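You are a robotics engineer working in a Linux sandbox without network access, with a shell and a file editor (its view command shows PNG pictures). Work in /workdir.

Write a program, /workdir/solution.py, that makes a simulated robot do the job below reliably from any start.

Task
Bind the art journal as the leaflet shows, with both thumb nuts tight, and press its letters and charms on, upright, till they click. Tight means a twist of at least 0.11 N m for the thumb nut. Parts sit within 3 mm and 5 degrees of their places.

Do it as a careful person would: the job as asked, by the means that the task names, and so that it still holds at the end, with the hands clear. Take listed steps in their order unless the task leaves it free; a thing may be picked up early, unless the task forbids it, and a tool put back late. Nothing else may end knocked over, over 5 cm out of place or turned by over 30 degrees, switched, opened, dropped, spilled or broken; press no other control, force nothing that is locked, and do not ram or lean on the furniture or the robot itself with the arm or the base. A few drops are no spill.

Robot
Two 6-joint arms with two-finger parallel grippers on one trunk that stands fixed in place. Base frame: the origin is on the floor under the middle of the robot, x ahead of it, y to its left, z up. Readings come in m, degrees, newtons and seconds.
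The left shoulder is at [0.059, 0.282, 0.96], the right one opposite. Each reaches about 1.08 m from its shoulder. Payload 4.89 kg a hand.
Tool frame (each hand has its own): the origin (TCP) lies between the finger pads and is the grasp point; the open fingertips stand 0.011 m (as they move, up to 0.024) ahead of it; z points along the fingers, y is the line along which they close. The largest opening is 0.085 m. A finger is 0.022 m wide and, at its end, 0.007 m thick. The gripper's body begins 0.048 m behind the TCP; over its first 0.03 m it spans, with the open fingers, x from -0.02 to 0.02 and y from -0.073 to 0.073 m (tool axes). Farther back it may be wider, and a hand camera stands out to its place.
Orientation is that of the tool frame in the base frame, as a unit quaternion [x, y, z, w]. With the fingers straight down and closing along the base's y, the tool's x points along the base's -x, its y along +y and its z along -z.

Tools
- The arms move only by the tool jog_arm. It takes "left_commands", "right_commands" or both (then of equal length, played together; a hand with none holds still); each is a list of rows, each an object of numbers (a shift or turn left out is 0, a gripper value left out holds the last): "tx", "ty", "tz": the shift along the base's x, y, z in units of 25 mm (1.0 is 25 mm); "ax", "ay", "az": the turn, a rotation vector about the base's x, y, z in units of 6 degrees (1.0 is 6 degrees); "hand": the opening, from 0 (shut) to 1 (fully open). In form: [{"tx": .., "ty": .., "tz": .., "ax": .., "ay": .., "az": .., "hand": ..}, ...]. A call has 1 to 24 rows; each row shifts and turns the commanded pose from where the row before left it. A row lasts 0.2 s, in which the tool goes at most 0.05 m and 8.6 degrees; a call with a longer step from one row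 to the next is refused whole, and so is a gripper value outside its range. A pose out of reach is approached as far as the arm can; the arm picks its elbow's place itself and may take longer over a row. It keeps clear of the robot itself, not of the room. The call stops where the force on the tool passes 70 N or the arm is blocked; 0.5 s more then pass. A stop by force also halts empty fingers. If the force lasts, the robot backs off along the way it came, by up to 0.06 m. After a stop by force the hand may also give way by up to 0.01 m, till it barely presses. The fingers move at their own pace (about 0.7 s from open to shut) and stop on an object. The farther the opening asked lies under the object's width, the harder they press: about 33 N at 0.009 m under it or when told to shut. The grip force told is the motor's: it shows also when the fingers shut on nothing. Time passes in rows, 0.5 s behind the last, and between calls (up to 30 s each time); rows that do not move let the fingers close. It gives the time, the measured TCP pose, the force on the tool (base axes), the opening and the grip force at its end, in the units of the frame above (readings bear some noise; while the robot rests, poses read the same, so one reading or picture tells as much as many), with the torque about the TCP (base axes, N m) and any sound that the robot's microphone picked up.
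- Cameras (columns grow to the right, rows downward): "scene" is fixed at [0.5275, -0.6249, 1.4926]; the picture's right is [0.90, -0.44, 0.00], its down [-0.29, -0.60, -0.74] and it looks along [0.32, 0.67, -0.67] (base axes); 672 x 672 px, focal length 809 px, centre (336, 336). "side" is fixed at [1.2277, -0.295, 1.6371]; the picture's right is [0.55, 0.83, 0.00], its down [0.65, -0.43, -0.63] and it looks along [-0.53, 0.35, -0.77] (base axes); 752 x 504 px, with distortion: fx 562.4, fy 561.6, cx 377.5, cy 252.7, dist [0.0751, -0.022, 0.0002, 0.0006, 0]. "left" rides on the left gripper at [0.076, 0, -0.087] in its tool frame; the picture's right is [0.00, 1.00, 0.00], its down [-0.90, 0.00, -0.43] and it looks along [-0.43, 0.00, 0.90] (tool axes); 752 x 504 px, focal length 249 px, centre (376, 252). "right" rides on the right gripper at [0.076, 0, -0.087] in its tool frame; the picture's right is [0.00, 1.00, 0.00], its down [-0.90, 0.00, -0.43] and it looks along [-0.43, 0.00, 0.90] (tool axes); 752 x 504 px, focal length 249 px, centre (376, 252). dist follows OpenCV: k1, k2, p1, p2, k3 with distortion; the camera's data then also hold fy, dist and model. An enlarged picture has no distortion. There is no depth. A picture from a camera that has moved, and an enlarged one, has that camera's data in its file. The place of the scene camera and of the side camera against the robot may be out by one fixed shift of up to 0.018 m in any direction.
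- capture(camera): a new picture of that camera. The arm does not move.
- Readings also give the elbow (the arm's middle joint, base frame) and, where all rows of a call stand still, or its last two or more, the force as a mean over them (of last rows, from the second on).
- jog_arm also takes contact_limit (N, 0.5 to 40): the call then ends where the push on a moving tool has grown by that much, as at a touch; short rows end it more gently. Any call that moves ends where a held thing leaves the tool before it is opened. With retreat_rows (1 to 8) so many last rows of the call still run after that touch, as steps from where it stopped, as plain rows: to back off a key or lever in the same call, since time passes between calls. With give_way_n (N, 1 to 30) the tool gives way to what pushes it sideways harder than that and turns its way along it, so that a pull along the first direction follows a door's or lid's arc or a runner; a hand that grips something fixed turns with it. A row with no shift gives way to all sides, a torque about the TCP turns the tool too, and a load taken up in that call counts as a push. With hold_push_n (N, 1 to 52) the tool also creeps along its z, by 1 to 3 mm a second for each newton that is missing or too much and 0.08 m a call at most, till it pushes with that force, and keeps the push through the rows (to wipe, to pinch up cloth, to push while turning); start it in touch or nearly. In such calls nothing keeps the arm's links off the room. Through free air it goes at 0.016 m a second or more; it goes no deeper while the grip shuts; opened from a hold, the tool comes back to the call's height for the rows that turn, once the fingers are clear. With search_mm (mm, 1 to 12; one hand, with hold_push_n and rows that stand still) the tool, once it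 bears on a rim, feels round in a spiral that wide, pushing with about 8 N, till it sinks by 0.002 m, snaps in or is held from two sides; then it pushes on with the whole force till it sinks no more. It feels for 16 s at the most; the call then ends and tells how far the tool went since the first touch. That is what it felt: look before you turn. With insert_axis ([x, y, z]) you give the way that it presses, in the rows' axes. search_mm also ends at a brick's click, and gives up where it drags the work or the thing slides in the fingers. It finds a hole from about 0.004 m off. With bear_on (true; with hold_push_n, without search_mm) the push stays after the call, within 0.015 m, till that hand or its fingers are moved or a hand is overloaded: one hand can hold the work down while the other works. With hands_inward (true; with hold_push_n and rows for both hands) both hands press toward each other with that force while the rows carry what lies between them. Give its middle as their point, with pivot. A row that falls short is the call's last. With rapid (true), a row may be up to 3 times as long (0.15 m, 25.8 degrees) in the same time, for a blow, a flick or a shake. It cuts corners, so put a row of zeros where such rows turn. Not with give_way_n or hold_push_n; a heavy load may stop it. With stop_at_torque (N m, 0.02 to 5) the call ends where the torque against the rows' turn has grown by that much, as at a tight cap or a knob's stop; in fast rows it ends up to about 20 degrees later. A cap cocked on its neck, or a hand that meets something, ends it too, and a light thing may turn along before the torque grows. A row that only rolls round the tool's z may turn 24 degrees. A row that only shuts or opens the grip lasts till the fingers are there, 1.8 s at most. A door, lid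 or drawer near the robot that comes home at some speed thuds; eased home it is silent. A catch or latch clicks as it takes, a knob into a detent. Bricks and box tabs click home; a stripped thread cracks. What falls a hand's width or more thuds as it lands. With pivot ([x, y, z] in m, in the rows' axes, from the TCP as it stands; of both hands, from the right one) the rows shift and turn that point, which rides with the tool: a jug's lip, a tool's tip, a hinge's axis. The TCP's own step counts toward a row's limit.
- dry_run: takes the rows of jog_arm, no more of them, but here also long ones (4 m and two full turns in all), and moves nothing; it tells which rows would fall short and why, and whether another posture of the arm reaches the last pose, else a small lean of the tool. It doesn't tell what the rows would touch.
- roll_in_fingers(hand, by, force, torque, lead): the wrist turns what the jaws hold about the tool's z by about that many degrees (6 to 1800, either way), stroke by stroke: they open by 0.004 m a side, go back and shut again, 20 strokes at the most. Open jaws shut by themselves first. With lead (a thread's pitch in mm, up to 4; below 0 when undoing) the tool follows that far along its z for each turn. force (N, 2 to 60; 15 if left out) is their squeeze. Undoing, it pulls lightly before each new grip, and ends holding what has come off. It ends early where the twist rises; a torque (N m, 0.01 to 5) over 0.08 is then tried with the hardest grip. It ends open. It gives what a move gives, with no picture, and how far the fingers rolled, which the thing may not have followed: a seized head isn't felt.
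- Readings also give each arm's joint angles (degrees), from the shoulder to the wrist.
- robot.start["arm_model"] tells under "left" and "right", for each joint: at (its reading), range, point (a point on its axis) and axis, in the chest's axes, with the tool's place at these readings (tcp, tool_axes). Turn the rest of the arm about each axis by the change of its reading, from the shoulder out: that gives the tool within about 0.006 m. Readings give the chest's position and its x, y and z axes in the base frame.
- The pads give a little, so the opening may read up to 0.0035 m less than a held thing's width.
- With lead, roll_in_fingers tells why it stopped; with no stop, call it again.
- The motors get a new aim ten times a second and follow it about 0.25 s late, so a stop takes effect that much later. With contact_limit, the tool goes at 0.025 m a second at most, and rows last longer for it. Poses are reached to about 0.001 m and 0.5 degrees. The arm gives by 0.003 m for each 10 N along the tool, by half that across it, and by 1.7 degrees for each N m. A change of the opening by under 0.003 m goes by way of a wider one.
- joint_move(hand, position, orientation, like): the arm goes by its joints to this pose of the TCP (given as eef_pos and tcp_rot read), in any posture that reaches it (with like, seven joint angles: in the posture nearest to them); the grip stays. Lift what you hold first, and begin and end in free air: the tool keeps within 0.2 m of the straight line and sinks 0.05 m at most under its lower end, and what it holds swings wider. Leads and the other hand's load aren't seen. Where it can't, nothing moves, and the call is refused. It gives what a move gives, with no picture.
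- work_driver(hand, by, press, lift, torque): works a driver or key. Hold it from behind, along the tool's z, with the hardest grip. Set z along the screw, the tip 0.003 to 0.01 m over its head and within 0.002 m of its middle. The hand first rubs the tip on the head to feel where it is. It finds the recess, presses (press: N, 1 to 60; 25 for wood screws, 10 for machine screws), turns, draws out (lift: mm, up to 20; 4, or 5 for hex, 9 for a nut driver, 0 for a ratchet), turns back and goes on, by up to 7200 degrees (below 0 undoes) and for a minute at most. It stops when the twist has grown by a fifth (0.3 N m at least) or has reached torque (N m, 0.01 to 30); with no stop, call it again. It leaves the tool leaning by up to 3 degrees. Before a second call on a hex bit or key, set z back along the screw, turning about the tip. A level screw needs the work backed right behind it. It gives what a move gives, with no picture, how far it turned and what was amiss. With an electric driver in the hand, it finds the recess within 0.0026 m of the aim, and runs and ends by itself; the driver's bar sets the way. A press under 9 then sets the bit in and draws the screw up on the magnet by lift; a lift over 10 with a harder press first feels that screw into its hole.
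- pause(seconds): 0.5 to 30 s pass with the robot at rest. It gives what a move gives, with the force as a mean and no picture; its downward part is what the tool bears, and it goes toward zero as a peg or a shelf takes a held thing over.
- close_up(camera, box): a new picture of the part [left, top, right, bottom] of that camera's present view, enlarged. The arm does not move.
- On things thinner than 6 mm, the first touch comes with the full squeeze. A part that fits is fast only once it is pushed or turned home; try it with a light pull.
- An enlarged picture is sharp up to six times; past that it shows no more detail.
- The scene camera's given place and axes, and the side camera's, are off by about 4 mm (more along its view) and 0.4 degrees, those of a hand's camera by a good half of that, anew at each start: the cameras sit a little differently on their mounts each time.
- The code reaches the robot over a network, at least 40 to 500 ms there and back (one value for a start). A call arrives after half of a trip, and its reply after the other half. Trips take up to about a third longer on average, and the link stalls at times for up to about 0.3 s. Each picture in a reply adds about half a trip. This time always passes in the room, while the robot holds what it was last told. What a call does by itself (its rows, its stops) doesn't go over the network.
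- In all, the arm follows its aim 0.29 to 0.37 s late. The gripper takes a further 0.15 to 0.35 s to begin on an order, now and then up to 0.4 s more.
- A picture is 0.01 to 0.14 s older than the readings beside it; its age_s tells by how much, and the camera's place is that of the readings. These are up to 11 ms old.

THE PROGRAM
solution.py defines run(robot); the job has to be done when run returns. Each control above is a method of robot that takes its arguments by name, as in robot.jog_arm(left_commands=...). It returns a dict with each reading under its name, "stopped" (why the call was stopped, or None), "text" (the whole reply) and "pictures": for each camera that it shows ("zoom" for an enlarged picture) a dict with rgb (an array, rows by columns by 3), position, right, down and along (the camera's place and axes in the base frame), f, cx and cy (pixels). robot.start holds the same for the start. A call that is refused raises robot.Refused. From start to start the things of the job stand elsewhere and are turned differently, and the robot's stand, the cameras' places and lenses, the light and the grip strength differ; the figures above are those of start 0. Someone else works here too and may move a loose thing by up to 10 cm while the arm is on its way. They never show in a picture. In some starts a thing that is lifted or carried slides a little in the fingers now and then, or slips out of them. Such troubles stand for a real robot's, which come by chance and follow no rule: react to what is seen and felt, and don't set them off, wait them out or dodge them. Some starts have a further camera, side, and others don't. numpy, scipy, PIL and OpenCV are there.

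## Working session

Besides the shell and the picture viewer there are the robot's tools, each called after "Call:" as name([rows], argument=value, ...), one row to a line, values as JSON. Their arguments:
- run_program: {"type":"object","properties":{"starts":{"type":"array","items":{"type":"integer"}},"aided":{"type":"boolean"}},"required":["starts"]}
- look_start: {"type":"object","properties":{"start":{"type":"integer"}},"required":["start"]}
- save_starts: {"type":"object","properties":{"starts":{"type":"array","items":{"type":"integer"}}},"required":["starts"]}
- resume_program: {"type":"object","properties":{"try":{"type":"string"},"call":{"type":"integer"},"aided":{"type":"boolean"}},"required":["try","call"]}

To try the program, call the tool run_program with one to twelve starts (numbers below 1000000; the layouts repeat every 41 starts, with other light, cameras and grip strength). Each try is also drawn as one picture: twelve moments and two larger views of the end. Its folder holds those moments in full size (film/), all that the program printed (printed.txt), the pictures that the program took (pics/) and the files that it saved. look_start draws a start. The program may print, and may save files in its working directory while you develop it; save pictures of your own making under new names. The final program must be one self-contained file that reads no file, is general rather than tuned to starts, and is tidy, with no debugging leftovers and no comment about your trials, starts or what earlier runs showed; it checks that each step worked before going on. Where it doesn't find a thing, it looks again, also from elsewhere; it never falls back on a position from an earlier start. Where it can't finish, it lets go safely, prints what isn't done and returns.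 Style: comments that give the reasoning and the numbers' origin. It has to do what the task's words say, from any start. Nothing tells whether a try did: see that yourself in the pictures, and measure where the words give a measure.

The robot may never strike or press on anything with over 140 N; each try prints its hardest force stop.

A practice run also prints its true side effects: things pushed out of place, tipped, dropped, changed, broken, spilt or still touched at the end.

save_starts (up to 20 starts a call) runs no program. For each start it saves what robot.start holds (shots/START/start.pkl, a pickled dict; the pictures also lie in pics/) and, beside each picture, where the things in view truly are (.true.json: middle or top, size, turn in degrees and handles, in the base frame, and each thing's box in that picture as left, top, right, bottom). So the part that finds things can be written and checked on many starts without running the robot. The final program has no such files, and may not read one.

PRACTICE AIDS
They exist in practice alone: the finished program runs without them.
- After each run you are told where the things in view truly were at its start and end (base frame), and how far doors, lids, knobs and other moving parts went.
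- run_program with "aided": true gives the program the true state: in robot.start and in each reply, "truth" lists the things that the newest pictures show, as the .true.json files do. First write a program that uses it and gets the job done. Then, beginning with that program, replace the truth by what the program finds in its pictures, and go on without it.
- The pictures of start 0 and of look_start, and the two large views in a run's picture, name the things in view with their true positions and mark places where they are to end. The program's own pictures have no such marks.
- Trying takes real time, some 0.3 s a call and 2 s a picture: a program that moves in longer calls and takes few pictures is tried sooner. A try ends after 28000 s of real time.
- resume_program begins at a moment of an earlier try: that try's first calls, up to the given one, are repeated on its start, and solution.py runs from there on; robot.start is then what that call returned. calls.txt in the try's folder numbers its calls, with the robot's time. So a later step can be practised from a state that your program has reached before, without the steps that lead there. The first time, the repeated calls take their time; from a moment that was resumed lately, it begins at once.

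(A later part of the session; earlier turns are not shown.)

```bash
cd /workdir; ls -la runs/025_start61 runs/025_start33| head -40; ls runs/025_start61/pics | tail -4; cat exp/full.py; cat tools/build.py
```

```text
runs/025_start33:
total 7688
drwxr-xr-x  4 agent agent    4096 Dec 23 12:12 .
drwxr-xr-x 88 agent agent    4096 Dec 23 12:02 ..
-rw-r--r--  1 agent agent 6265996 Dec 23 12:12 V.pkl
-rw-r--r--  1 agent agent    3115 Jan  1  1970 calls.txt
drwxr-xr-x  2 agent agent    4096 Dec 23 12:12 film
-rw-r--r--  1 agent agent 1417971 Jan  1  1970 film.png
-rw-r--r--  1 agent agent    7539 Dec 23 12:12 log.txt
drwxr-xr-x  2 agent agent    4096 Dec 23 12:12 pics
-rw-r--r--  1 agent agent     357 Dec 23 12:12 printed.txt
-rw-r--r--  1 agent agent  150075 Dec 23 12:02 solution.py

runs/025_start61:
total 10768
drwxr-xr-x  4 agent agent    4096 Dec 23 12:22 .
drwxr-xr-x 88 agent agent    4096 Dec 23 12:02 ..
-rw-r--r--  1 agent agent 9497279 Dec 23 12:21 V.pkl
-rw-r--r--  1 agent agent    5441 Jan  1  1970 calls.txt
drwxr-xr-x  2 agent agent    4096 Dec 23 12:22 film
-rw-r--r--  1 agent agent 1337293 Jan  1  1970 film.png
-rw-r--r--  1 agent agent   11828 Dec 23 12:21 log.txt
drwxr-xr-x  2 agent agent    4096 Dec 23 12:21 pics
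-rw-r--r--  1 agent agent       0 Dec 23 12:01 printed.txt
-rw-r--r--  1 agent agent  150075 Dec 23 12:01 solution.py
312_zoom.json
312_zoom.png
320_zoom.json
320_zoom.png
import spy
def run(robot): spy.spied(robot)
import sys,glob
src=[open(f).read().rstrip('\n') for f in sorted(glob.glob('/workdir/src/*.py'))]
text='\n\n\n'.join(src)+'\n'
open('/workdir/sol.py','w').write(text)
if sys.argv[1:]==['embed']:
    mods={'sol':text,'dbg':"import numpy as np\nnp.set_printoptions(suppress=True,linewidth=200,precision=2)\ndef log(*a):\n    with open('log.txt','a') as f: print(*a,file=f)\n",'spy':open('/workdir/tools/spy.py').read()}
    text="import sys,types\nSOURCES="+repr(mods)+"\nfor name,code in SOURCES.items():\n    m=sys.modules[name]=types.ModuleType(name); exec(compile(code,name+'.py','exec'),m.__dict__)\ndef run(robot): sys.modules['spy'].spied(robot)\n"
elif len(sys.argv)>1:
    text="import sys; sys.path.insert(0,'/workdir'); sys.path.insert(0,'/workdir/tools')\nfrom sol import *\nfrom dbg import *\n"+open(sys.argv[1]).read()
open('/workdir/solution.py','w').write(text)
```

```bash
cd /workdir; cat src/48_finder.py
```

```text
# ======================================================================
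# Finding parts in pictures
# ======================================================================

SHADES = 48     # steps to which each colour channel is rounded


def shade_index(rgb):
    """One number for each colour; the steps are finer in the dark."""
    steps = np.minimum(np.sqrt(rgb / 300) * SHADES, SHADES - 1).astype(np.int32)
    return (steps[..., 0] * SHADES + steps[..., 1]) * SHADES + steps[..., 2]


@functools.lru_cache(maxsize=None)
def likeness(colour, brightest=1.1):
    """For each shade index: how well (0 to 1) it could be this colour, lit
    more or less strongly."""
    def hue_and_level(rgb):
        red, green, blue = np.log(rgb + 12).T
        return np.array([red - green, blue - green, green]).T

    levels = ((np.arange(SHADES) + 0.5) / SHADES) ** 2 * 300
    shades = np.stack(np.meshgrid(levels, levels, levels, indexing="ij"), -1).reshape(-1, 3)
    # Upright faces get some four tenths of the light that level ones do.
    lit = np.clip(shades.sum(1, keepdims=True) / sum(colour), 0.4, brightest)
    off = hue_and_level(shades) - hue_and_level(lit * colour)
    vivid = np.linalg.norm(hue_and_level(np.array(colour))[:2])
    return np.exp(-0.5 * (((off[:, :2] / (0.06 + 0.17 * vivid)) ** 2).sum(1) + (off[:, 2] / 0.25) ** 2))


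@functools.lru_cache(maxsize=None)
def ink_scores(kind):
    """For each of the kind's colours and each shade: how much it speaks for
    the part, rather than for the bare mat or table. The last shade is mute."""
    ground = np.maximum(likeness(MAT), likeness(TABLE))
    scores = {colour: np.r_[likeness(colour) - 0.4 * ground - 0.2, 0] for colour, _ in kind.palette}
    # Amid the print, any of its colours is half right: a pose that is a
    # little out must still beat one that shows the part's bare back.
    inks = [np.r_[likeness(colour) * 0.8 - 0.2, 0] for colour, amid in kind.palette if amid]
    return np.array([(scores[colour] + np.max(inks, axis=0)) / 2 if amid else scores[colour]
                     for colour, amid in kind.palette], np.float32)


class Scan:
    """A view made ready for judging many poses at once: its colours, its
    edges, and how far off the things that are known stand at each pixel."""
    COARSE = 4      # pixels to a cell of the depth map

    def __init__(self, view, solids):
        self.view = view
        cells = np.stack(np.meshgrid(*(np.arange(n // self.COARSE) for n in view.rgb.shape[1::-1])), -1)
        pixels = (cells + 0.5) * self.COARSE - 0.5
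        self.ways = np.dstack([(pixels - view.centre) / view.f, np.ones(pixels.shape[:2])]) @ view.pose.R.T
        depths = np.array([solid.met_at(view.pose.p, self.ways) for solid in solids] + [hands_met_at(view, self.ways)])
        nearest = np.array([solid.name for solid in solids] + ["hand"])[depths.argmin(0)]
        # What lies in a known thing's own surface is that thing, not a part.
        self.depth = depths.min(0) - np.where(np.isin(nearest, ("mat", "table", "hand")), 0, 4.5 * MM)
        nearest[np.isinf(self.depth)] = ""
        # Each picture has its own exposure and tint.
        ground, colour = ("mat", MAT) if (nearest == "mat").mean() > 0.2 * (nearest == "table").mean() else ("table", TABLE)
        samples = sample(view.smooth, pixels[nearest == ground])
        gain = np.float32(colour / np.maximum(np.median(samples, axis=0), 1) if len(samples) > 50 else 1)
        self.all_shades = shade_index(view.smooth * gain)
        # The floor is wooden too, so its colours say nothing.
        self.shades = np.where(np.kron(nearest == "", np.ones((self.COARSE,) * 2, bool)), SHADES ** 3, self.all_shades)
        self.grounds = [cv2.erode(np.uint8(nearest == name), None) for name in ("mat", "table")]
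        self.unhidden, self.blots = ~np.isin(nearest, ("hand", "")), {}
        self.open = ~np.isin(nearest, [kind.name for kind in SHEETS])
        self.scale = view.f / np.median(self.depth[self.unhidden])      # pixels to a metre
        # Thin edges, with their direction as a doubled angle, blurred by 1 mm.
        blur = max(1.0, MM * self.scale)
        image = cv2.GaussianBlur(np.log(view.rgb * gain + 30), (0, 0), max(0.7, 0.25 * blur))
        dx, dy = (cv2.Sobel(image, cv2.CV_32F, *order) * max(0.7, 0.25 * blur) for order in ((1, 0), (0, 1)))
        doubled = np.dstack([(dy * dy - dx * dx).sum(2), -2 * (dx * dy).sum(2)])
        strength = np.sqrt(np.linalg.norm(doubled, axis=2))
        thin = cv2.Canny(np.int16(dx * 300), np.int16(dy * 300), 25, 50, L2gradient=True) > 0
        self.edges = cv2.GaussianBlur(unit(doubled).astype(np.float32) * (thin * np.minimum(strength / 0.4, 1))[..., None],
                                      (0, 0), blur) * np.float32(2.5 * blur)

    def cover(self, part):
        """Blanks out a part that has been found, so that it isn't found twice."""
        self.depth[np.isfinite(part.boxes()[0].met_at(self.view.pose.p, self.ways))] = 0

    def odd(self):
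        """The cells in which mat or table should show, but something lighter
        than the ground round about, or of another hue, does. Shadows are only
        darker."""
        cells = np.log(cv2.resize(self.view.rgb, self.depth.shape[::-1], interpolation=cv2.INTER_AREA) + 12.0)
        found = np.zeros(self.depth.shape, np.float32)
        for ground in self.grounds:
            ground = bare = ground * cv2.erode(np.uint8(self.depth > 0), None)
            for _ in range(3):
                weight = bare[..., None] + 1e-6
                off = cells - cv2.blur(cells * weight, (35, 35)) / cv2.blur(weight, (35, 35))[..., None]
                odd = (np.linalg.norm(off - off.mean(2, keepdims=True), axis=2) > 0.08) | (off.mean(2) > 0.13)
                bare = ground * ~odd * (off.mean(2) > -0.1)
            found += ground * odd
        return found

    def blot(self, colour):
        """The cells that a sheet of the colour may fill: the large patches
        of that colour, with the paper that they frame."""
        if colour not in self.blots:
            # A sheet that faces the lamp is far brighter than the shaded mat.
            mask = np.uint8(cv2.blur(likeness(colour, 1.5 if sum(colour) > sum(MAT) else 1.1)[self.all_shades], (3, 3)) > 0.35)
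            patches = cv2.findContours(mask, cv2.RETR_EXTERNAL, cv2.CHAIN_APPROX_SIMPLE)[0]
            filled = np.zeros(mask.shape, np.float32)
            for hull in map(cv2.convexHull, patches):
                if cv2.arcLength(hull, True) > 0.15 * self.scale:
                    cv2.fillConvexPoly(filled, hull, 1)
            self.blots[colour] = cv2.resize(filled, self.depth.shape[::-1], interpolation=cv2.INTER_AREA) * (
                self.unhidden & (self.open | (cv2.resize(mask, self.depth.shape[::-1]) > 0)))
        return self.blots[colour]

    def locate(self, local):
        """Pixels of points (..., 3, n) in camera axes, and whether they show."""
        depth = np.maximum(local[..., 2, :], MM)
        u, v = (local[..., k, :] / depth * self.view.f + np.float32(self.view.centre[k] + 0.5) for k in (0, 1))
        rows, columns = self.shades.shape
        shows = (u >= 0) & (u < columns) & (v >= 0) & (v < rows)
        u, v = np.clip(u, 0, columns - 1).astype(np.int32), np.clip(v, 0, rows - 1).astype(np.int32)
        return v, u, shows & (depth < self.depth[v // self.COARSE, u // self.COARSE] + 2.5 * MM)

    def judge(self, kind, places, axes, stride=1):
        """For each pose: how well the colours fit, how well the edges do,
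        both summed over the share of the part that shows, and that share."""
        camera = self.view.pose
        turned = (camera.R.T @ axes).astype(np.float32)
        shifted = camera.local(places).astype(np.float32)[:, :, None]
        sight = unit(np.einsum("nji,nj->ni", axes, camera.p - places)).astype(np.float32)

        def in_camera(vectors):
            return (turned.reshape(-1, 3) @ vectors.T.astype(np.float32)).reshape(len(places), 3, -1)

        v, u, shows = self.locate(in_camera(kind.probes[::stride]) + shifted)
        weight = np.maximum(sight @ (kind.normals * kind.areas[:, None])[::stride].T.astype(np.float32), 0)
        share = (weight * shows).sum(1) / weight.sum(1)
        colours = (weight * shows * ink_scores(kind)[kind.inks[::stride], self.shades[v, u]]).sum(1) * stride / kind.area

        table = kind.edges.table[::max(1, stride * len(kind.edges.table) // 130) | 1].astype(np.float32)
        local, way = in_camera(table[:, :3]) + shifted, in_camera(table[:, 3:6])
        v, u, shows = self.locate(local)
        a, b = sight @ table[:, 6:9].T, sight @ table[:, 9:12].T
        facing = ((a > 0) != (b > 0)) | ((np.minimum(a, b) > 0.2) & (table[:, 12] > 0))
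        x, y = (way[:, k] - local[:, k] / np.maximum(local[:, 2], MM) * way[:, 2] for k in (0, 1))
        found = self.edges[v, u]
        agree = (found[..., 0] * (x * x - y * y) + found[..., 1] * 2 * x * y) / (x * x + y * y + 1e-3)
        # A pose that explains more lines, such as a print's, counts for more.
        edges = ((np.clip(agree, 0, 1) - 0.2) * (facing & shows)).sum(1) / (kind.edge_share * len(table))
        return np.array([colours, edges, share])


def merit(kind, scans, places, axes, stride=1):
    """How well each pose explains the scans, from 0 to about 1."""
    sums = np.hstack([sum(scan.judge(kind, places[k:k + 2000], axes[k:k + 2000], stride) for scan in scans)
                      for k in range(0, len(places), 2000)])
    # What shows but little cannot be sure.
    return (0.6 * sums[0] + 0.6 * sums[1]) / np.maximum(sums[2] + 0.15, 1.2)


def overlap(kind, scans, places, axes, cells=(20, 15)):
    """How well a sheet at each pose would fill the blots of its colour: the
    area that they have in common, over the area of both together. It is far
    more forgiving than merit, but blind to which way round the sheet is."""
    points = (np.array([(x, y, 0) for x, y in np.ndindex(cells)]) + 0.5) / (*cells, 1) * kind.size - kind.size / 2
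    common, together = 0, 1e-6
    for scan in scans:
        blot, camera = scan.blot(kind.body), scan.view.pose
        local = camera.R.T @ axes @ points.T + camera.local(places)[:, :, None]
        # Taken a little nearer, it is not hidden by what it lies on.
        v, u, shows = scan.locate(0.98 * local)
        cell = v // Scan.COARSE, u // Scan.COARSE
        slant = np.abs(np.einsum("ni,ni->n", axes[:, :, 2], camera.p - places))
        area = (shows & scan.unhidden[cell]) * slant[:, None] / np.maximum(local[:, 2], 0.05) ** 3 * kind.size[:2].prod() / len(points)
        inside = (area * blot[cell]).sum(1)
        common += inside
        together += area.sum(1) + blot.sum() * (Scan.COARSE / scan.view.f) ** 2 - inside
    return common / together


def climb(kind, scans, poses, first_step, last_step, freedom=np.ones(6), frame=Pose(), score=merit):
    """Improves the poses by ever smaller random steps (mm), and drops the
    worst on the way. Gives the rest, the best first. Freedom scales the steps
    along and about the axes of a frame that rides on the part."""
    random, tries = np.random.default_rng(0), 32
    places, axes = np.array([pose.p for pose in poses]), np.array([pose.R for pose in poses])
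    scores = score(kind, scans, places, axes)
    # A turn about each axis is sized by how far it moves the part's edges.
    levers = np.sqrt((kind.size ** 2).sum() - kind.size ** 2 @ frame.R ** 2) / 3
    for size in np.geomspace(first_step, last_step, 10) * MM:
        kept = np.argsort(-scores)[:min(24, max(4, round(0.85 * len(scores))))]
        places, axes, scores = places[kept], axes[kept], scores[kept]
        steps = random.normal(size=(len(places) * tries, 6)) * size * freedom / np.r_[1, 1, 1, levers]
        steps *= random.random(steps.shape) < 0.6
        turns = Rotation.from_rotvec(steps[:, 3:] @ frame.R.T).as_matrix()
        shifts = steps[:, :3] @ frame.R.T + frame.p - turns @ frame.p
        old_axes = np.repeat(axes, tries, 0)
        new_places, new_axes = np.repeat(places, tries, 0) + (old_axes @ shifts[..., None])[..., 0], old_axes @ turns
        new = score(kind, scans, new_places, new_axes)
        best = new.reshape(-1, tries).argmax(1) + tries * np.arange(len(places))
        better = new[best] > scores
        places[better], axes[better], scores[better] = new_places[best[better]], new_axes[best[better]], new[best[better]]
    return [Pose(places[k], axes[k]) for k in np.argsort(-scores)[:4]]


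class Part:
    """A part and its pose. Support and merit say how well the pictures bore
    that pose out, rank how it compares with other poses in those pictures."""

    def __init__(self, kind, pose, support=1.0, merit=1.0, rank=0.0):
        self.kind, self.pose = kind, pose
        self.support, self.merit, self.rank = support, merit, rank

    @property
    def sure(self):
        return self.support > 0.45 and self.merit > 0.2 and self.support + self.merit > 0.9

    @property
    def plain_to_see(self):
        return self.sure and self.support > 0.6

    def at(self, pose):
        return Part(self.kind, pose, self.support, self.merit)

    def surroundings(self, margin=0.02):
        """Points that a picture of it should take in."""
        signs = np.array(list(itertools.product((-1, 1), repeat=3)))
        return self.pose(signs * (self.kind.size / 2 + margin * np.array([1, 1, 0.3])))

    def spheres(self):
        """Its body as spheres (x, y, z, radius), for keeping it clear of things."""
        points = self.pose(np.vstack([self.kind.probes, self.kind.edges.table[::2, :3]]))
        return np.c_[points, np.zeros(len(points))]

    def boxes(self):
        return [Box(self.pose, self.kind.size, self.kind.name, self.kind.oval)] + [
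            Box(self.pose @ box.pose, 2 * box.half, box.name) for box in self.kind.relief]

    def has_room(self, solids):
        """Whether it can be here without being in something else. A slot's
        box takes in the room for its sheet."""
        core = self.pose(self.kind.core)
        return all(solid.distance(core).min() > -0.6 * MM for solid in solids
                   if solid.name != "slot" or self.kind not in SHEETS)


def measure(kind, pose, scans, solids, leeway=None, frame=Pose()):
    """The part with its pose refined on the edges."""
    fit = fit_edges(kind.edges, pose, [scan.view for scan in scans], (2, 1.3, 0.9, 0.7), leeway, solids, frame)
    value = merit(kind, scans, fit.pose.p[None], fit.pose.R[None])[0]
    lines = fit.count / (len(scans) * kind.edge_share * len(kind.edges.table))
    return Part(kind, fit.pose, fit.support, value, value + (fit.support - 0.35) * lines)


def settle(kind, scans, poses, solids):
    """The best part that can be made of some rough poses."""
    def best_of(poses, *parts):
        return max([measure(kind, pose, scans, solids) for pose in poses] + list(parts),
                   key=lambda part: part.rank + part.has_room(solids))

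    poses = climb(kind, scans, poses, 4, 1)[:2]
    # The outline alone fits in several ways; the print or the holes decide.
    part = best_of(climb(kind, scans, [alike for pose in poses for alike in kind.lookalikes(pose)], 2, 0.4))
    if part.merit > 0.15 and not (part.plain_to_see and part.has_room(solids)):
        # Most likely it rests squarely on one of its faces.
        heading = math.degrees(math.atan2(part.pose.R[1, 0], part.pose.R[0, 0]))
        resting = [climb(kind, scans, [Pose(part.pose.p, turn(EZ, heading + yaw) @ face) for yaw in range(0, 360, 30)],
                         4, 0.5, np.array([1, 1, 1, 0, 0, 1]), Pose(R=face.T))[0] for face in kind.faces()]
        part = best_of(resting, part)
    # A strip has the bar's outline, but is lighter.
    if kind is BAR and merit(STRIP, scans, part.pose.p[None], part.pose.R[None])[0] > part.merit + 0.12:
        return Part(kind, part.pose, 0, 0)
    if kind.plain and part.pose.tilt > 90:
        part.pose = part.pose @ Pose(R=turn(EX, 180))
    return levelled(part, scans, solids)


def levelled(part, scans, solids):
    """A slight tilt is hard to tell, and most parts lie level on something.
    Gives the part so laid, unless the pictures speak against it."""
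    kind = part.kind
    if part.pose.tilt < 12:
        pose = Pose(part.pose.p, turn(EZ, part.pose.yaw))
        above = pose(kind.skin * (0.9, 0.9, 0)) + 4 * MM * EZ
        sink = min(solid.met_at(above, -EZ).min() for solid in solids) - 4.2 * MM - kind.size[2] / 2
        for drop, free in ((sink, 0.01), (0, 5)):
            if -5 * MM < drop < 3.2 * MM:
                level = measure(kind, pose.shifted(-drop * EZ), scans, solids, (5, 5, free, 0.01, 0.01, 10))
                if level.support > part.support - 0.07:
                    return level
    return part


def showing(scans, points, share=0.3):
    """The scans in which that share of the points shows: the four sharpest."""
    points = np.reshape(points, (-1, 3))
    shares = [scan.locate(scan.view.pose.local(points).T)[2].mean() for scan in scans]
    return [scan for shown, scan in sorted(zip(shares, scans), key=lambda pair: np.linalg.norm(
        pair[1].view.pose.p - points.mean(0)) / (0.5 + pair[0])) if shown > share][:4]


def likely_places(kind, scans, spots):
    """The spots round which the pictures hold the kind's colours in about the
    right shares, the likeliest first."""
    facing = np.maximum(kind.normals @ USUAL_SIGHT, 0) * kind.areas
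    colours = sorted({colour for colour, _ in kind.palette})
    shares = np.bincount([colours.index(kind.palette[ink][0]) for ink in kind.inks], facing) / kind.area
    # Only colours that stand out from the ground say anything.
    marks = [np.r_[np.maximum(likeness(colour) - likeness(MAT), 0), 0].astype(np.float32) for colour in colours]
    telling = np.sqrt(shares) * [mark.max() ** 4 for mark in marks]
    total, seen = np.zeros(len(spots)), np.zeros(len(spots))
    for scan in scans:
        local = scan.view.pose.local(spots)
        v, u, shows = scan.locate(local.T)
        if shows.any():
            size = (max(1, round(0.4 * kind.size[:2].min() * scan.view.f / np.median(local[shows, 2]))),) * 2
            # The jig and the rails have the colour of some parts.
            trust = 0.4 + 0.6 * np.kron(sum(scan.grounds), np.ones((Scan.COARSE // 2,) * 2, np.float32))
            found = np.array([cv2.blur(mark[scan.shades[::2, ::2]] * trust, size)[v[shows] // 2, u[shows] // 2] for mark in marks])
            total[shows] += telling @ np.minimum(found / (0.7 * shares[:, None] + 1e-6), 1) / telling.sum()
            seen += shows
    likely = total / (seen + 0.5)
    order = np.argsort(-likely)
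    return spots[order[likely[order] > 0.25]]


def odd_places(kind, scans, spots):
    """The spots at which two or more pictures show something on the bare
    ground, whatever its colour."""
    total, seen = np.zeros(len(spots)), np.zeros(len(spots))
    for scan in scans:
        local = scan.view.pose.local(spots)
        v, u, shows = scan.locate(local.T)
        if shows.any():
            size = (max(1, round(12 * MM * scan.view.f / np.median(local[shows, 2]) / Scan.COARSE)),) * 2
            total[shows] += cv2.blur(scan.odd(), size)[v[shows] // Scan.COARSE, u[shows] // Scan.COARSE]
            seen += shows
    likely = total / (seen + 1)
    order = np.argsort(-likely)
    return spots[order[likely[order] > 0.2]]


def best_starts(kind, scans, spots):
    """Rough poses near the best that the spots give: one for each orientation."""
    turnings = kind.turnings()
    places, axes = np.repeat(spots, len(turnings), 0), np.tile(turnings, (len(spots), 1, 1))
    order = np.argsort(-merit(kind, scans, places, axes, stride=3))
    order = order[np.linalg.norm(places[order] - places[order[0]], axis=1) < max(12 * MM, kind.size[1] / 2)]
    return [Pose(places[k], axes[k]) for k in order[np.sort(np.unique(order % len(turnings), return_index=True)[1])][:20]]


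def search(kind, scans, ranking, spots, bench):
    """Adds to the bench the missing parts of the kind that show at the spots,
    tried in the ranking's order. Dim finds count only if no plain ones come."""
    def accept(part):
        if bench.missing(kind) and part.has_room(bench.solids()):
            bench.loose.append(part)
            for scan in scans:
                scan.cover(part)
            return True
        return False

    misses = []
    while bench.missing(kind) and len(misses) < 10:
        for other in bench.loose:
            spots = spots[other.boxes()[0].distance(spots) > 2 * MM]
        spots = ranking(kind, scans, spots)
        if not len(spots):
            break
        # The likeliest spot is somewhere on the part; its middle is near.
        near = spots[np.linalg.norm(spots - spots[0], axis=1) < 0.55 * kind.size.max()]
        near = near[::max(1, len(near) // 120)] if kind.long else near[:40]
        starts = best_starts(kind, showing(scans, spots[0]), near)
        part = settle(kind, showing(scans, starts[0](kind.probes)) or scans[:4], starts, bench.solids())
        if not (part.plain_to_see and accept(part)):
            misses.append(part)
            spots = spots[np.min([np.linalg.norm(spots - bad, axis=1) for bad in (spots[0], part.pose.p)], axis=0) > 0.02]
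    for part in sorted(misses, key=lambda part: -part.support - part.merit):
        if part.sure:
            accept(part)
```

```bash
cd /workdir; free -m; cat /sys/fs/cgroup/memory.max /sys/fs/cgroup/memory.peak /sys/fs/cgroup/memory.events 2>&1; dmesg 2>&1 | tail -5; nproc; cat tools/spy.py
```

```text
               total        used        free      shared  buff/cache   available
Mem:            3987         353        3516          13         345        3634
Swap:              0           0           0
cat: /sys/fs/cgroup/memory.max: No such file or directory
cat: /sys/fs/cgroup/memory.peak: No such file or directory
cat: /sys/fs/cgroup/memory.events: No such file or directory
bash: line 245: dmesg: command not found
2
"""dev wrapper: logs what the program does; saves views"""
import sol, dbg, time, pickle, traceback, cv2, numpy as np
from sol import *
from dbg import log
S=dict(crew=None,bench=None,views=[],truth=[],depth=0,t0=time.time())
def now(): return S['crew'].readings['time_s'] if S['crew'] else 0
def L(*a): log(f'{now():7.1f}'+' '*S['depth'],*a)
def place(p): return S['bench'].place_of(p).round(1) if S['bench'] else (np.array(p)*1000).round(1)
def terr(p):
    T=[t for t in S['truth'] if t['name'][:5]==p.kind.name[:5] or (p.kind in SHEETS and t['name'][:4]==p.kind.name[:4])]
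    if not T: return ''
    t=min(T,key=lambda t:np.linalg.norm(p.pose.p-t['centre'])); d=(p.pose.p-t['centre'])*1000
    return f" | err{d.round(1)} ty{t.get('yaw',0)+90:.0f} tt{t.get('tilt',0)}"
def pd(p): return f"{p.kind.name} {place(p.pose.p)} y{p.pose.yaw:.1f} t{p.pose.tilt:.1f} s{p.support:.2f} m{p.merit:.2f}"+terr(p)
def gd(g):
    if g is None: return 'NONE'
    l,y=lean_and_yaw(g.tool.R)
    return f"{g.arm.name[0]} {'D' if g.direct else 'restage'} c{g.cost:.0f} yaw{y:.0f} lean{np.degrees(np.linalg.norm(l)):.0f} o{g.opening*1000:.0f} in{(g.load.pose.p*1000).round(1)}"
def st(arm): return f"{arm.name[0]} p{place(arm.pose.p)} F{arm.reading('contact_force')} T{arm.reading('wrist_torque')} w{arm.opening*1000:.1f}/{arm.reading('gripper_force')}"
def wrap(name,before=None,after=None,owner=sol,nest=False):
    f=getattr(owner,name)
    def g(*a,**k):
        if before: before(*a,**k)
        S['depth']+=nest
        try: r=f(*a,**k)
        finally: S['depth']-=nest
        if after: after(r,*a,**k)
        return r
    setattr(owner,name,g)
def snap():
    b=S['bench']
    return None if b is None else dict(frame=b.frame,stack_top=b.stack_top,on_top=list(b.on_top),rack_unseen=b.rack_unseen,
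        loose=[(p.kind.name,p.pose,p.support,p.merit) for p in b.loose],fitted=[(p.kind.name,p.pose) for p in b.fitted],
        loads={a.name:(a.load.kind.name,a.load.pose) for a in (S['crew'].left,S['crew'].right) if a.load},
        mounts={a.name:a.mount for a in (S['crew'].left,S['crew'].right)},failed=list(b.failed_grasps))
def on_look(v,arm,*a):
    S['truth']=S.get('last',{}).get('truth',[]) or []
    v.n=len(S['views']); S['views'].append((v,now(),snap(),S['truth']))
def dump():
    out=[]
    for v,t,sn,tr in S['views']:
        if not hasattr(v,'jpg'): v.jpg=cv2.imencode('.jpg',v.rgb,[1,96,cv2.IMWRITE_JPEG_SAMPLING_FACTOR,cv2.IMWRITE_JPEG_SAMPLING_FACTOR_444])[1]
        out.append(dict(jpg=v.jpg,f=v.f,centre=v.centre,pose=v.pose,tool=v.tool,hands=v.hands,who=v.arm.name,t=t,snap=sn,truth=tr))
    pickle.dump(dict(views=out,end=snap()),open('V.pkl','wb'))
def install(robot):
    cu=robot.close_up
    def close_up(**k):
        S['last']=cu(**k); return S['last']
    class P:
        def __getattr__(s,n): return close_up if n=='close_up' else getattr(robot,n)
    wrap('__init__',after=lambda r,c,*a:S.update(crew=c),owner=Crew)
    def noted(r,c,reply):
        if reply.get('heard'): L('HEARD',reply['heard'])
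        s=reply.get('stopped')
        if s and 'changed by as much' not in s: L('STOP',s[s.find(':')+1:].split(';')[0][:150])
    wrap('note',after=noted,owner=Crew)
    wrap('look',after=on_look,owner=Arm)
    wrap('find_bench',after=lambda r,c:S.update(bench=r[0]))
    wrap('survey',after=lambda b,c:L('bench',(b.frame.p*1000).round(1),round(b.frame.yaw,2),[p.kind.name[:3] for p in b.loose[:6]],[round(p.support,2) for p in b.loose[:6]]))
    def stock0(b,vs): S['before']={id(p):p for p in b.loose}; S['old']=[(p.kind,p.pose.p) for p in b.loose]; S['truth']=[t for v in vs for t in S['views'][v.n][3]]
    def stock1(r,b,vs):
        L('stock views',[v.n for v in vs],'missing',[k.name for k in SMALL_KINDS+SHEETS if b.missing(k)])
        for p in b.loose:
            if p.kind in SMALL_KINDS and not any(k is p.kind and np.linalg.norm(q-p.pose.p)<.001 for k,q in S['old']): L('   ',pd(p))
    wrap('take_stock',stock0,stock1)
    wrap('persist',before=lambda c,b,step,*d:S.update(step=step.__name__) or L('=====',step.__name__,[getattr(x,'name',None) or (x if np.ndim(x) or isinstance(x,int) else '') for x in d],f'real {time.time()-S["t0"]:.0f}'),after=lambda *a:dump())
    wrap('__init__',after=lambda r,m,text,p:L('MISHAP',text,place(p),'view',len(S['views'])-1,st(S['crew'].left),st(S['crew'].right)),owner=Mishap)
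    wrap('pick_up',lambda b,g:L('pick',pd(g.part),'->',gd(g)),lambda r,b,g:L('picked',st(g.arm)),nest=True)
    wrap('confirm',after=lambda r,arm,b,p:L('confirm',len(S['views'])-1,pd(r)))
    wrap('set_down',lambda arm,b:L('set_down',arm.load.kind.name),lambda r,arm,b:L('set at',place(r),st(arm),'lean',round(angle_between(arm.pose.R[:,2],-EZ))),nest=True)
    wrap('slide',lambda c,b,p:L('slide',pd(p)),lambda r,c,b,p:L('slid to',None if r is None else place(r)),nest=True)
    wrap('free_up',lambda c,b,p:L('free_up',pd(p)),nest=True)
    def ml0(arm,b,vs): S['was']=arm.load.pose
    def ml1(r,arm,b,vs):
        d=(arm.load.pose.p-S['was'].p)*1000; w=np.degrees(rotvec(arm.load.pose.R@S['was'].R.T))
        L('load',[v.n for v in vs],f'moved {r*1000:.1f}',d.round(1),w.round(1),pd(sol.held(arm)))
    wrap('measure_load',ml0,ml1)
    wrap('align',after=lambda r,arm,pose,about,w:L('aligned',place(sol.held(arm).pose(about)),'want',place(pose(about)),f'yaw {wrapped(sol.held(arm).pose.yaw-pose.yaw):.1f} tilt {sol.held(arm).pose.tilt:.1f}'))
    def moved(r,arm,*poses,**k):
        if k.get('limit') and not r: L('touch',st(arm),'short',((poses[-1].p-arm.pose.p)*1000).round(1))
    wrap('move',after=moved,owner=Arm)
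    def short(r,arm,*poses,**k):
        if r and not arm.pose.is_near(poses[-1],.005,3): L('FELL SHORT',st(arm),place(poses[-1].p),arm.reading('joint angles'),arm.crew.readings['text'][:160].replace('\n',' '))
    wrap('move',after=short,owner=Arm)
    def jogged(r,arm,rows,**k):
        if 'hold_push_n' in k: L('push',len(rows),r,st(arm),f'yaw {arm.unwound(arm.pose)[1]:.0f}')
    wrap('jog',after=jogged,owner=Arm)
    wrap('grip',after=lambda r,arm,o:o==0 and L('grip',st(arm)),owner=Arm)
    wrap('thread_on',after=lambda r,arm,*a,**k:L('threaded',place(sol.held(arm).pose.p)),nest=True)
    wrap('feel_on',after=lambda r,arm,b,mouth,*a,**k:L('felt on',place(sol.held(arm).pose.p),'mouth',place(mouth.p)),nest=True)
    wrap('lower',after=lambda r,arm,*a:L('lowered',place(sol.held(arm).pose.p)))
    wrap('pat',after=lambda r,*a:L(f'pat {r*1000:.1f}'))
    wrap('lay_aside',after=lambda r,arm,*a:L('laid aside',st(arm)))
    wrap('fell_into',after=lambda r,*a:r and L('FELL INTO'))
    wrap('__init__',after=lambda r,s,*a:L('strokes lean',s.lean,round(s.first),round(s.last)),owner=Strokes)
    wrap('resists',after=lambda r,s:L('resists',r,st(s.arm),f'yaw {s.yaw:.1f}'),owner=Strokes)
    wrap('measure_cover',after=lambda r,c,b:L('cover',pd(sol.fitted_cover(b))))
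    wrap('search_sheet',after=lambda r,k,vs,b:L('search_sheet',k.name,[v.n for v in vs],[pd(p)+str(p.pose.R.round(2).tolist()) for p in r]))
    def measured(r,kind,pose,scans,*a,**k):
        if (kind in SHEETS and len(scans)==1 and not S['crew'].right.load) or S.get('step')=='inspect': L('sheet',scans[0].view.n,pd(r))
    wrap('measure',after=measured)
    return P()
def spied(robot,job=None):
    try: (job or sol.run)(install(robot))
    except BaseException:
        L(traceback.format_exc()); print(traceback.format_exc()[-300:])
    finally: dump(); L('END real',round(time.time()-S['t0']),'cpu',round(time.process_time()))
```

```bash
cd /workdir; cat src/55_survey.py src/50_motion.py
```

```text
# ======================================================================
# Taking stock of the bench
# ======================================================================

def calibration_views(arm, bench):
    """Pictures of the leaflet's print and the jig. The turns between them
    show the mount's sideways error, the tilts its error along the view."""
    target, views = bench.at(70, 0, 45), []
    for yaw, pitch, distance in ((0, 10, 0.32), (-65, 5, 0.3), (-30, 45, 0.3), (-10, 20, 0.24), (45, 15, 0.3), (-15, -10, 0.3)):
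        for extra in range(0, 40, 4):
            axes = hand_axes(yaw * arm.side, pitch + extra)
            eye = target - distance * axes @ unit([-0.45, 0, 0.89]) - extra * 1.5 * MM * bench.frame.R[:, 0]
            tool = Pose(eye - axes @ CAMERA.p, axes)
            if arm.slack(tool) > 0.015 and clearance(hand_spheres(85), [tool], bench.solids())[0] > 0.025:
                travel(arm, bench, tool, opening=FULL_OPENING)
                views.append(arm.look(ball(target, 0.48 * distance)))
                break
    return views


def find_bench(crew):
    """Finds the jig and measures it, to a millimetre or two for now. Gives
    the bench and the pictures of it."""
    arm, other = crew.left, crew.right
    other.move(Pose([0.48, -0.45, max(other.pose.p[2], 1.1)], DOWN))
    for x, y, pitch in ((0.6, 0.08, 25), (0.6, 0.25, 30), (0.6, -0.05, 30), (0.7, 0.1, 15), (0.48, 0.1, 25)):
        arm.move(Pose([x, y, 1.13], hand_axes(0, pitch)), opening=FULL_OPENING, rest=1)
        first = arm.look(ball(arm.pose([0.03, 0, 0.3]), 0.19))
        frame = spot_jig(first)
        if frame is None:
            continue
        views = calibration_views(arm, Bench(frame))
        if calibrate(views):
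            # One picture tells least about how far off the jig is.
            sight = unit(frame.p - first.pose.p)
            fit = max((fit_jig(frame.shifted(sight * farther * MM), views) for farther in range(-36, 49, 12)),
                      key=lambda fit: fit.support)
            if fit.support > 0.5:
                return Bench(fit.pose), views
    raise Trouble("the jig was not found")


def view_of_patch(arm, bench, x, y, eye, z=(0,), **options):
    """A picture of the part of the bench within these ranges."""
    points = np.array([bench.at(*corner) for corner in itertools.product(x, y, z)])
    return view_from(arm, bench, points, bench.at(*eye), **options)


def bench_views(crew, bench, aside=0):
    """Overlapping pictures of the bench left of the rack, by turns from the
    front and from above, and two that look in behind the jig."""
    park(crew.right, bench)
    views = [view_of_patch(crew.left, bench, (78, 125), (-75, 75), (70, y, 230)) for y in (150, -120)]
    for x, y in ((-20, -100), (-120, 20), (0, 130), (-120, 240), (0, 350), (-120, 460)):
        views.append(view_of_patch(crew.left, bench, (-145, 170), (y + aside - 130, y + aside + 130),
                                   (x, y + aside, 290), yaws=range(-30, 31, 15)))
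    return views


def rack_views(crew, bench):
    """Pictures of the sheets' faces and of their backs."""
    park(crew.left, bench)
    return [view_of_patch(crew.right, bench, (-110, 100), (-430, -120), (-190, y, 280), (0, 110), yaws=range(-30, 31, 15))
            for y in (-140, -400)]


def views_round(crew, bench, point, radius):
    """Pictures of a spot from three sides."""
    arm = crew.left if bench.place_of(point)[1] > -150 else crew.right
    park(arm.other, bench)
    return [view_from(arm, bench, ball(point, radius), point + bench.frame.R @ np.array(way) * (0.11 + radius))
            for way in ((-0.6, 0.35, 0.9), (0, 0.05, 1.1), (-0.3, -0.5, 0.95))]


def slot_pose(bench, y):
    """A sheet stands on its spine and faces the jig, leaning back a little."""
    return Pose(bench.at(0, y - 1.7, 54), bench.frame.R @ turn(EX, -91))


def read_rack(bench, views):
    """Tells by their colours which sheet stands in which slot."""
    bench.rack_unseen = False
    standing = [Part(PAGES[0], slot_pose(bench, y)) for y in SLOTS]
    merits, measured = np.zeros((len(SLOTS), len(SHEETS))), {}
    for slot, here in enumerate(standing):
        solids = bench.solids() + [part.boxes()[0] for part in standing if part is not here]
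        scans = [Scan(view, solids) for view in views]
        for number, kind in enumerate(SHEETS):
            merits[slot, number] = merit(kind, scans, here.pose.p[None], here.pose.R[None])[0]
        measured[slot] = scans, solids
    for slot, number in zip(*linear_sum_assignment(-merits)):
        bench.loose.append(measure(SHEETS[number], standing[slot].pose, *measured[slot], (3, 1, 2, 2, 1, 1)))


def resting_poses(kind, bench, spots, count=40000):
    """Random poses in which a sheet could rest near the spots: one edge about
    level, and its lowest corner on the mat, on the rack or on the stack."""
    random = np.random.default_rng(0)
    angles = np.c_[random.uniform(0, 360, count), random.normal(0, 10, count), random.uniform(0, 360, count)]
    axes = Rotation.from_euler("ZYX", angles, degrees=True).as_matrix()
    axes[::5] = axes[::5] @ turn(EZ, 90)
    places = random.choice(spots, count) - np.einsum("nij,nj->ni", axes, 0.8 * random.choice(kind.probes, count))
    ground = random.choice([0, 0, 0, 20, bench.stack_top], count) * MM
    places[:, 2] = bench.frame.p[2] + ground + np.abs(axes[:, 2]) @ kind.size / 2
    return places, axes


def search_sheet(kind, views, bench):
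    """Finds a sheet that is out of its slot, however it lies. Gives a list."""
    solids = bench.solids()
    scans = [Scan(view, solids) for view in views]
    ranges = np.arange(-150, 151, 8), np.arange(-480, 300, 8), np.arange(0, 120, 8)
    spots = bench.frame(np.stack(np.meshgrid(*ranges), -1).reshape(-1, 3) * MM)
    votes = np.zeros(len(spots))
    for scan in scans:
        v, u, shows = scan.locate(scan.view.pose.local(spots).T)
        votes += shows * (scan.blot(kind.body)[v // Scan.COARSE, u // Scan.COARSE] - 0.3)
    if votes.max() < 0.5:
        return []
    places, axes = resting_poses(kind, bench, spots[votes > 0.55 * votes.max()])
    rough, parts = [], []
    for quick, score in ((functools.partial(overlap, cells=(7, 5)), overlap), (functools.partial(merit, stride=2),) * 2):
        starts = [Pose(places[k], axes[k]) for k in np.argsort(-quick(kind, scans, places, axes))[:24]]
        rough += climb(kind, scans, starts, 25, 3, score=score)
    for number, pose in enumerate(rough):
        near = showing(scans, pose(kind.probes), 0.1) or scans[:4]
        # A plain back tells little by its colour, so its outline leads the way.
        outlined = fit_edges(kind.edges, pose, [scan.view for scan in near], (9, 7, 5, 4, 3), None, solids).pose
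        parts += [measure(kind, alike, near, solids) for alike in kind.lookalikes(outlined)]
        if all(np.linalg.norm(pose.p - other.p) > 6 * MM for other in rough[:number]):
            parts.append(settle(kind, near, kind.lookalikes(pose), solids))
    best = max(parts, key=lambda part: part.rank + part.has_room(solids))
    # Its back looks the same either way round; most likely it has turned little.
    near = showing(scans, best.pose(kind.probes), 0.1) or scans[:4]
    best = max((measure(kind, pose, near, solids) for pose in kind.lookalikes(best.pose)),
               key=lambda part: part.rank + 0.04 * part.pose.R[0, 0])
    return [best] if best.support > 0.5 and best.merit > 0.25 and best.has_room(solids) else []


def take_stock(bench, views):
    """Brings the list of loose parts up to date with the pictures."""
    for kind in filter(bench.missing, SHEETS):
        bench.loose += search_sheet(kind, views, bench)
    known = [part for part in bench.loose if part.kind in SMALL_KINDS]
    solids = bench.solids(*known)
    scans = [Scan(view, solids) for view in views]
    for part in sorted(known, key=lambda part: SMALL_KINDS.index(part.kind)):
        near = showing(scans, part.pose(part.kind.probes), share=0.75)
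        if len(near) > 1:
            bench.loose.remove(part)
            part = levelled(measure(part.kind, part.pose, near, bench.solids()), near, bench.solids())
            if not part.plain_to_see:
                continue
            bench.loose.append(part)
        for scan in scans:
            scan.cover(part)
    # Other things of like colours lie behind the mat, so that comes last. A
    # part on its side may show none of its telling colours.
    spots = bench.spots()
    behind = bench.place_of(spots)[:, 0] > 140
    for ranking, where in ((likely_places, ~behind), (odd_places, ~behind), (likely_places, behind)):
        for kind in SMALL_KINDS:
            search(kind, scans, ranking, spots[where], bench)


def look_round(crew, bench, point, radius=0.11):
    # A sheet that has fallen may lie as high as the tops of those in the rack.
    height, radius = (0.06, 0.15) if any(map(bench.missing, SHEETS)) else (0.01, radius)
    take_stock(bench, views_round(crew, bench, np.r_[point[:2], bench.frame.p[2] + height], radius))


def survey(crew):
    """Calibrates both cameras and finds the bench and the parts on it."""
    bench, of_jig = find_bench(crew)
    of_bench = bench_views(crew, bench)
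    park(crew.left, bench)
    of_jig += calibration_views(crew.right, bench)
    of_rack = rack_views(crew, bench)
    if not calibrate(of_jig + of_bench + of_rack):
        raise Trouble("the hand cameras could not be calibrated")
    bench.frame = fit_jig(bench.frame, of_jig + of_bench[:5]).pose
    read_rack(bench, of_rack)
    take_stock(bench, of_bench)
    if any(map(bench.missing, SMALL_KINDS)):
        take_stock(bench, bench_views(crew, bench, aside=60))
    for part in [part for part in bench.loose if part.kind in SMALL_KINDS and part.support < 0.68]:
        look_round(crew, bench, part.pose.p, 0.04 + part.kind.size.max() / 2.5)
    return bench


def look_for(crew, bench, kind):
    """Searches the whole bench till a part of the kind is found; for a sheet,
    first along the way from the rack to the jig."""
    for y in (-200, -20, -350) if kind in SHEETS else ():
        if not bench.lying(kind):
            look_round(crew, bench, bench.at(-30, y, 0))
    for aside in (0, -50, 60, 120):
        if bench.lying(kind):
            return
        take_stock(bench, bench_views(crew, bench, aside))
        if not bench.lying(kind):
            take_stock(bench, rack_views(crew, bench))
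    if not bench.lying(kind):
        raise Trouble(f"no {kind.name} can be found")
# ======================================================================
# Getting about
# ======================================================================

def route(arm, bench, goal, spheres):
    """Waypoints to the goal: straight if that is clear, else over the top."""
    start, solids = arm.pose, bench.solids() + arm.other.boxes()
    ends = clearance(spheres, [start, goal], solids)
    wanted = min(0.015, ends.min() - 0.5 * MM)
    best = (-np.inf, None)
    for height in (None, 0.11, 0.14, 0.17, 0.21, 0.26):
        for back in (0, 0.03, 0.08, 0.15) if height else (0,):
            ways = [[goal]]
            if height:
                over = [pose.shifted(EZ * max(0, bench.frame.p[2] + height - pose.p[2]) - back * bench.frame.R[:, 0])
                        for pose in (start, goal)]
                ways = [[over[0], goal], [over[1], goal], over + [goal]]
            for way in ways:
                poses = [p for a, b in zip([start] + way, way) for p in arm.way(a, b, 0.012, 6)]
                if min(arm.slack(pose) for pose in poses[2:] + [goal]) < 0.002:
                    continue
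                # The margin grows with the distance from either end.
                away = np.min([[np.linalg.norm(p.p - end.p) for p in poses] for end in (start, goal)], axis=0)
                spare = (clearance(spheres, poses, solids) - np.minimum(0.015, wanted + 0.15 * away)).min()
                if spare >= 0:
                    return way
                best = max(best, (spare, way), key=lambda choice: choice[0])
    if best[0] + wanted < -1 * MM:
        raise Mishap(f"the {arm.name} arm finds no clear way", goal.p)
    return best[1]


def travel(arm, bench, goal, opening=None, rest=1):
    """Goes to the pose by a clear way."""
    spheres = arm.spheres(arm.opening, arm.opening if opening is None else opening)
    if arm.pose.is_near(goal, 1.5 * MM, 1.2) and (opening is None or abs(opening - arm.opening) < MM):
        return
    # A call that gives way ends, without saying so, at a row that the arm
    # falls short of. Plain rows go on, but land less truly.
    for yielding in (True, False, True):
        if not arm.move(*route(arm, bench, goal, spheres), opening=opening, rest=rest, yielding=yielding):
            raise Mishap(f"the {arm.name} arm was stopped on its way", arm.pose.p)
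        if yielding and arm.pose.is_near(goal, 7 * MM, 4):
            return
    raise Mishap(f"the {arm.name} arm does not get to where it is sent", goal.p)


def park(arm, bench):
    """Takes the arm out of the other one's way."""
    place = np.array([0.48, 0.45 * arm.side, bench.frame.p[2] + 0.27])
    if np.linalg.norm(arm.pose.p - place) > 0.03:
        travel(arm, bench, Pose(place, DOWN), rest=0)


def vantage(arm, bench, points, eye, yaws=range(-120, 121, 15)):
    """A tool pose from which the camera, at the eye or as near to it as the
    arm can get, sees the points past the open fingers."""
    solids, spheres = bench.solids() + arm.other.boxes(), hand_spheres(85)
    _, yaw_now = arm.unwound(arm.pose)
    home = unit((arm.shoulder - eye) * (1, 1, 0))
    options = []
    for retreat, yaw, pitch in itertools.product(np.arange(0, 0.26, 0.025), yaws, range(-25, 51, 5)):
        axes = hand_axes(yaw, pitch)
        tool = Pose(eye + home * retreat - axes @ CAMERA.p, axes)
        x, y, z = (tool @ CAMERA).local(points).T
        # The picture reaches 45 degrees up and 56 aside; the fingers come in
        # 7 degrees under its middle.
        up, aside = np.degrees(np.arctan2(-y, z)), np.degrees(np.arctan2(np.abs(x), z))
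        excess = max(0, up.max() - 43) + max(0, -7 - up.min()) + max(0, aside.max() - 53)
        options.append((5 * excess + 500 * retreat + 0.2 * abs(yaw - yaw_now) + 0.4 * abs(yaw)
                        + 0.4 * abs(pitch - 5) + 0.5 * aside.max(), tool))
    for _, tool in sorted(options, key=lambda option: option[0]):
        if arm.slack(tool) > 0.012 and clearance(spheres, [tool], solids)[0] > 0.02:
            return tool
    raise Mishap(f"the {arm.name} camera has no place to look from", points.mean(0))


def view_from(arm, bench, points, eye, **options):
    """Takes a picture of the points from near the eye."""
    travel(arm, bench, vantage(arm, bench, points, eye, **options), opening=FULL_OPENING)
    return arm.look(points)
```

```bash
cd /workdir; cat tools/lv.py; grep -h " pat " runs/02[45]_start*/log.txt | awk '{print $3}' | sort -n | uniq -c | tr '\n' ';'; echo; for s in 26 27 28 30 31 32 34 35 46 52 61; do echo $s $(grep -h " pat " runs/025_start$s/log.txt | awk '{print $3}'); done; for s in 18 22 40; do echo $s $(grep -h " pat " runs/024_start$s/log.txt | awk '{print $3}'); done; grep " sheet " runs/025_start32/log.txt | head -8
```

```text
"""load a run's V.pkl; rebuild views and bench state"""
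import sys,pickle,cv2,numpy as np
sys.path[:0]=['/workdir','/workdir/tools']
import sol
from sol import *
KINDS={k.name:k for k in SMALL_KINDS+SHEETS}
class Run:
    def __init__(s,name):
        s.d=pickle.load(open(f'/workdir/runs/{name}/V.pkl','rb')); s.V=s.d['views']
    def view(s,n):
        d=s.V[n]; v=View.__new__(View)
        v.rgb=cv2.imdecode(d['jpg'],1); v.f=d['f']; v.centre=d['centre']; v.pose=v.stated=d['pose']; v.tool=d['tool']; v.hands=d['hands']; v.arm=d['who']
        v.smooth=cv2.GaussianBlur(v.rgb,(0,0),0.7); v.n=n
        return v
    def snap(s,n): return s.d['end'] if n is None else s.V[n]['snap']
    def bench(s,n):
        sn=s.snap(n); b=Bench(sn['frame']); b.stack_top=sn['stack_top']; b.on_top=list(sn['on_top']); b.rack_unseen=sn['rack_unseen']
        b.loose=[Part(KINDS[k],p,a,m) for k,p,a,m in sn['loose']]; b.fitted=[Part(KINDS[k],p) for k,p in sn['fitted']]
        return b
    def truth(s,n,name=''):
        fr=s.d['end']['frame']
        return [(t['name'],(fr.local(t['centre'])*1000).round(1).tolist(),t.get('yaw'),t.get('tilt')) for t in s.V[n]['truth'] if name in t['name']]
    def sheet(s,ns,path,cols=3,w=500):
        ims=[]
        for n in ns:
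            im=s.view(n).rgb[...,::-1].copy(); im=cv2.resize(im,(w,int(w*im.shape[0]/im.shape[1])),interpolation=cv2.INTER_AREA)
            cv2.putText(im,str(n),(5,22),0,.8,(0,0,255),2); ims.append(im)
        while len(ims)%cols: ims.append(ims[0]*0)
        h=min(i.shape[0] for i in ims)
        cv2.imwrite(path,np.vstack([np.hstack([i[:h] for i in ims[k:k+cols]]) for k in range(0,len(ims),cols)]))
def pd(b,p): return f"{p.kind.name} {b.place_of(p.pose.p).round(1)} y{p.pose.yaw:.1f} t{p.pose.tilt:.1f} s{p.support:.2f} m{p.merit:.2f}"
      1 -2.2;      2 -2.1;      2 -2.0;      1 -1.9;      3 -1.8;      1 -1.7;      6 -1.6;      5 -1.5;     10 -1.4;      3 -1.3;     10 -1.2;     17 -1.1;     12 -1.0;      6 -0.9;      5 -0.8;      8 -0.7;      7 -0.6;      4 -0.5;      2 -0.4;      5 -0.3;      5 -0.2;      9 -0.1;      1 -0.0;      3 0.1;      2 0.3;
26 -0.7 -0.7 -1.0 -1.2 -1.1 -1.4 -0.4 -0.1
27 -0.5 -0.7 -0.8 -1.1 -1.1 -1.2 -0.2 -0.0
28 -0.6 -0.6 -0.8 -0.9 -1.1 -1.4 -0.2 0.3
30 -0.8 -1.1 -1.1 -1.2 -1.7 -1.4 -0.1 0.1
31 -0.7 -1.0 -1.1 -1.4 -1.6 -1.6 -0.7 -0.1
32 -1.1 -1.2 -1.4 -1.6 -1.9 -2.0 -2.1 -2.1 -2.2
34 -0.6 -0.6 -0.9 -1.0 -1.5 -1.3 -0.1 -0.1
35 -0.8 -1.0 -1.1 -1.1 -1.4 -1.3 -0.2 0.1
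46 -0.3 -0.6 -0.9 -1.0 -1.1 -1.2 -0.1 -0.1
52 -1.0 -1.3 -1.2 -1.5 -1.4 -1.6 -0.5 -0.1
61 -0.7 -1.0 -1.1 -1.4 -1.5 -1.6
18 -0.7 -1.1 -1.1 -1.4 -1.5 -1.8 -0.4 -0.2
22 -0.6 -0.7 -1.0 -1.1 -1.1 -1.2 -0.1 0.3
40 -0.3 -0.5 -0.9 -1.0 -1.2 -1.4 -0.2 -0.3
  114.0 sheet 24 pink page [-1.2 -0.4 34.7] y-0.7 t0.1 s0.78 m0.09
  174.9 sheet 29 yellow page [-1.7 -0.1 41.4] y-1.1 t0.1 s0.87 m0.42
  255.8 sheet 38 green page [-1.6 -0.5 47.6] y-1.0 t0.0 s0.85 m0.38
  319.5 sheet 43 blue page [-1.6  0.1 54.2] y-1.0 t0.1 s0.83 m0.42
  380.7 sheet 48 purple page [-1.5 -0.  60.5] y-1.0 t0.1 s0.86 m0.37
  440.8 sheet 53 front cover [-1.  -0.3 67.4] y-0.7 t0.1 s0.93 m0.50
```

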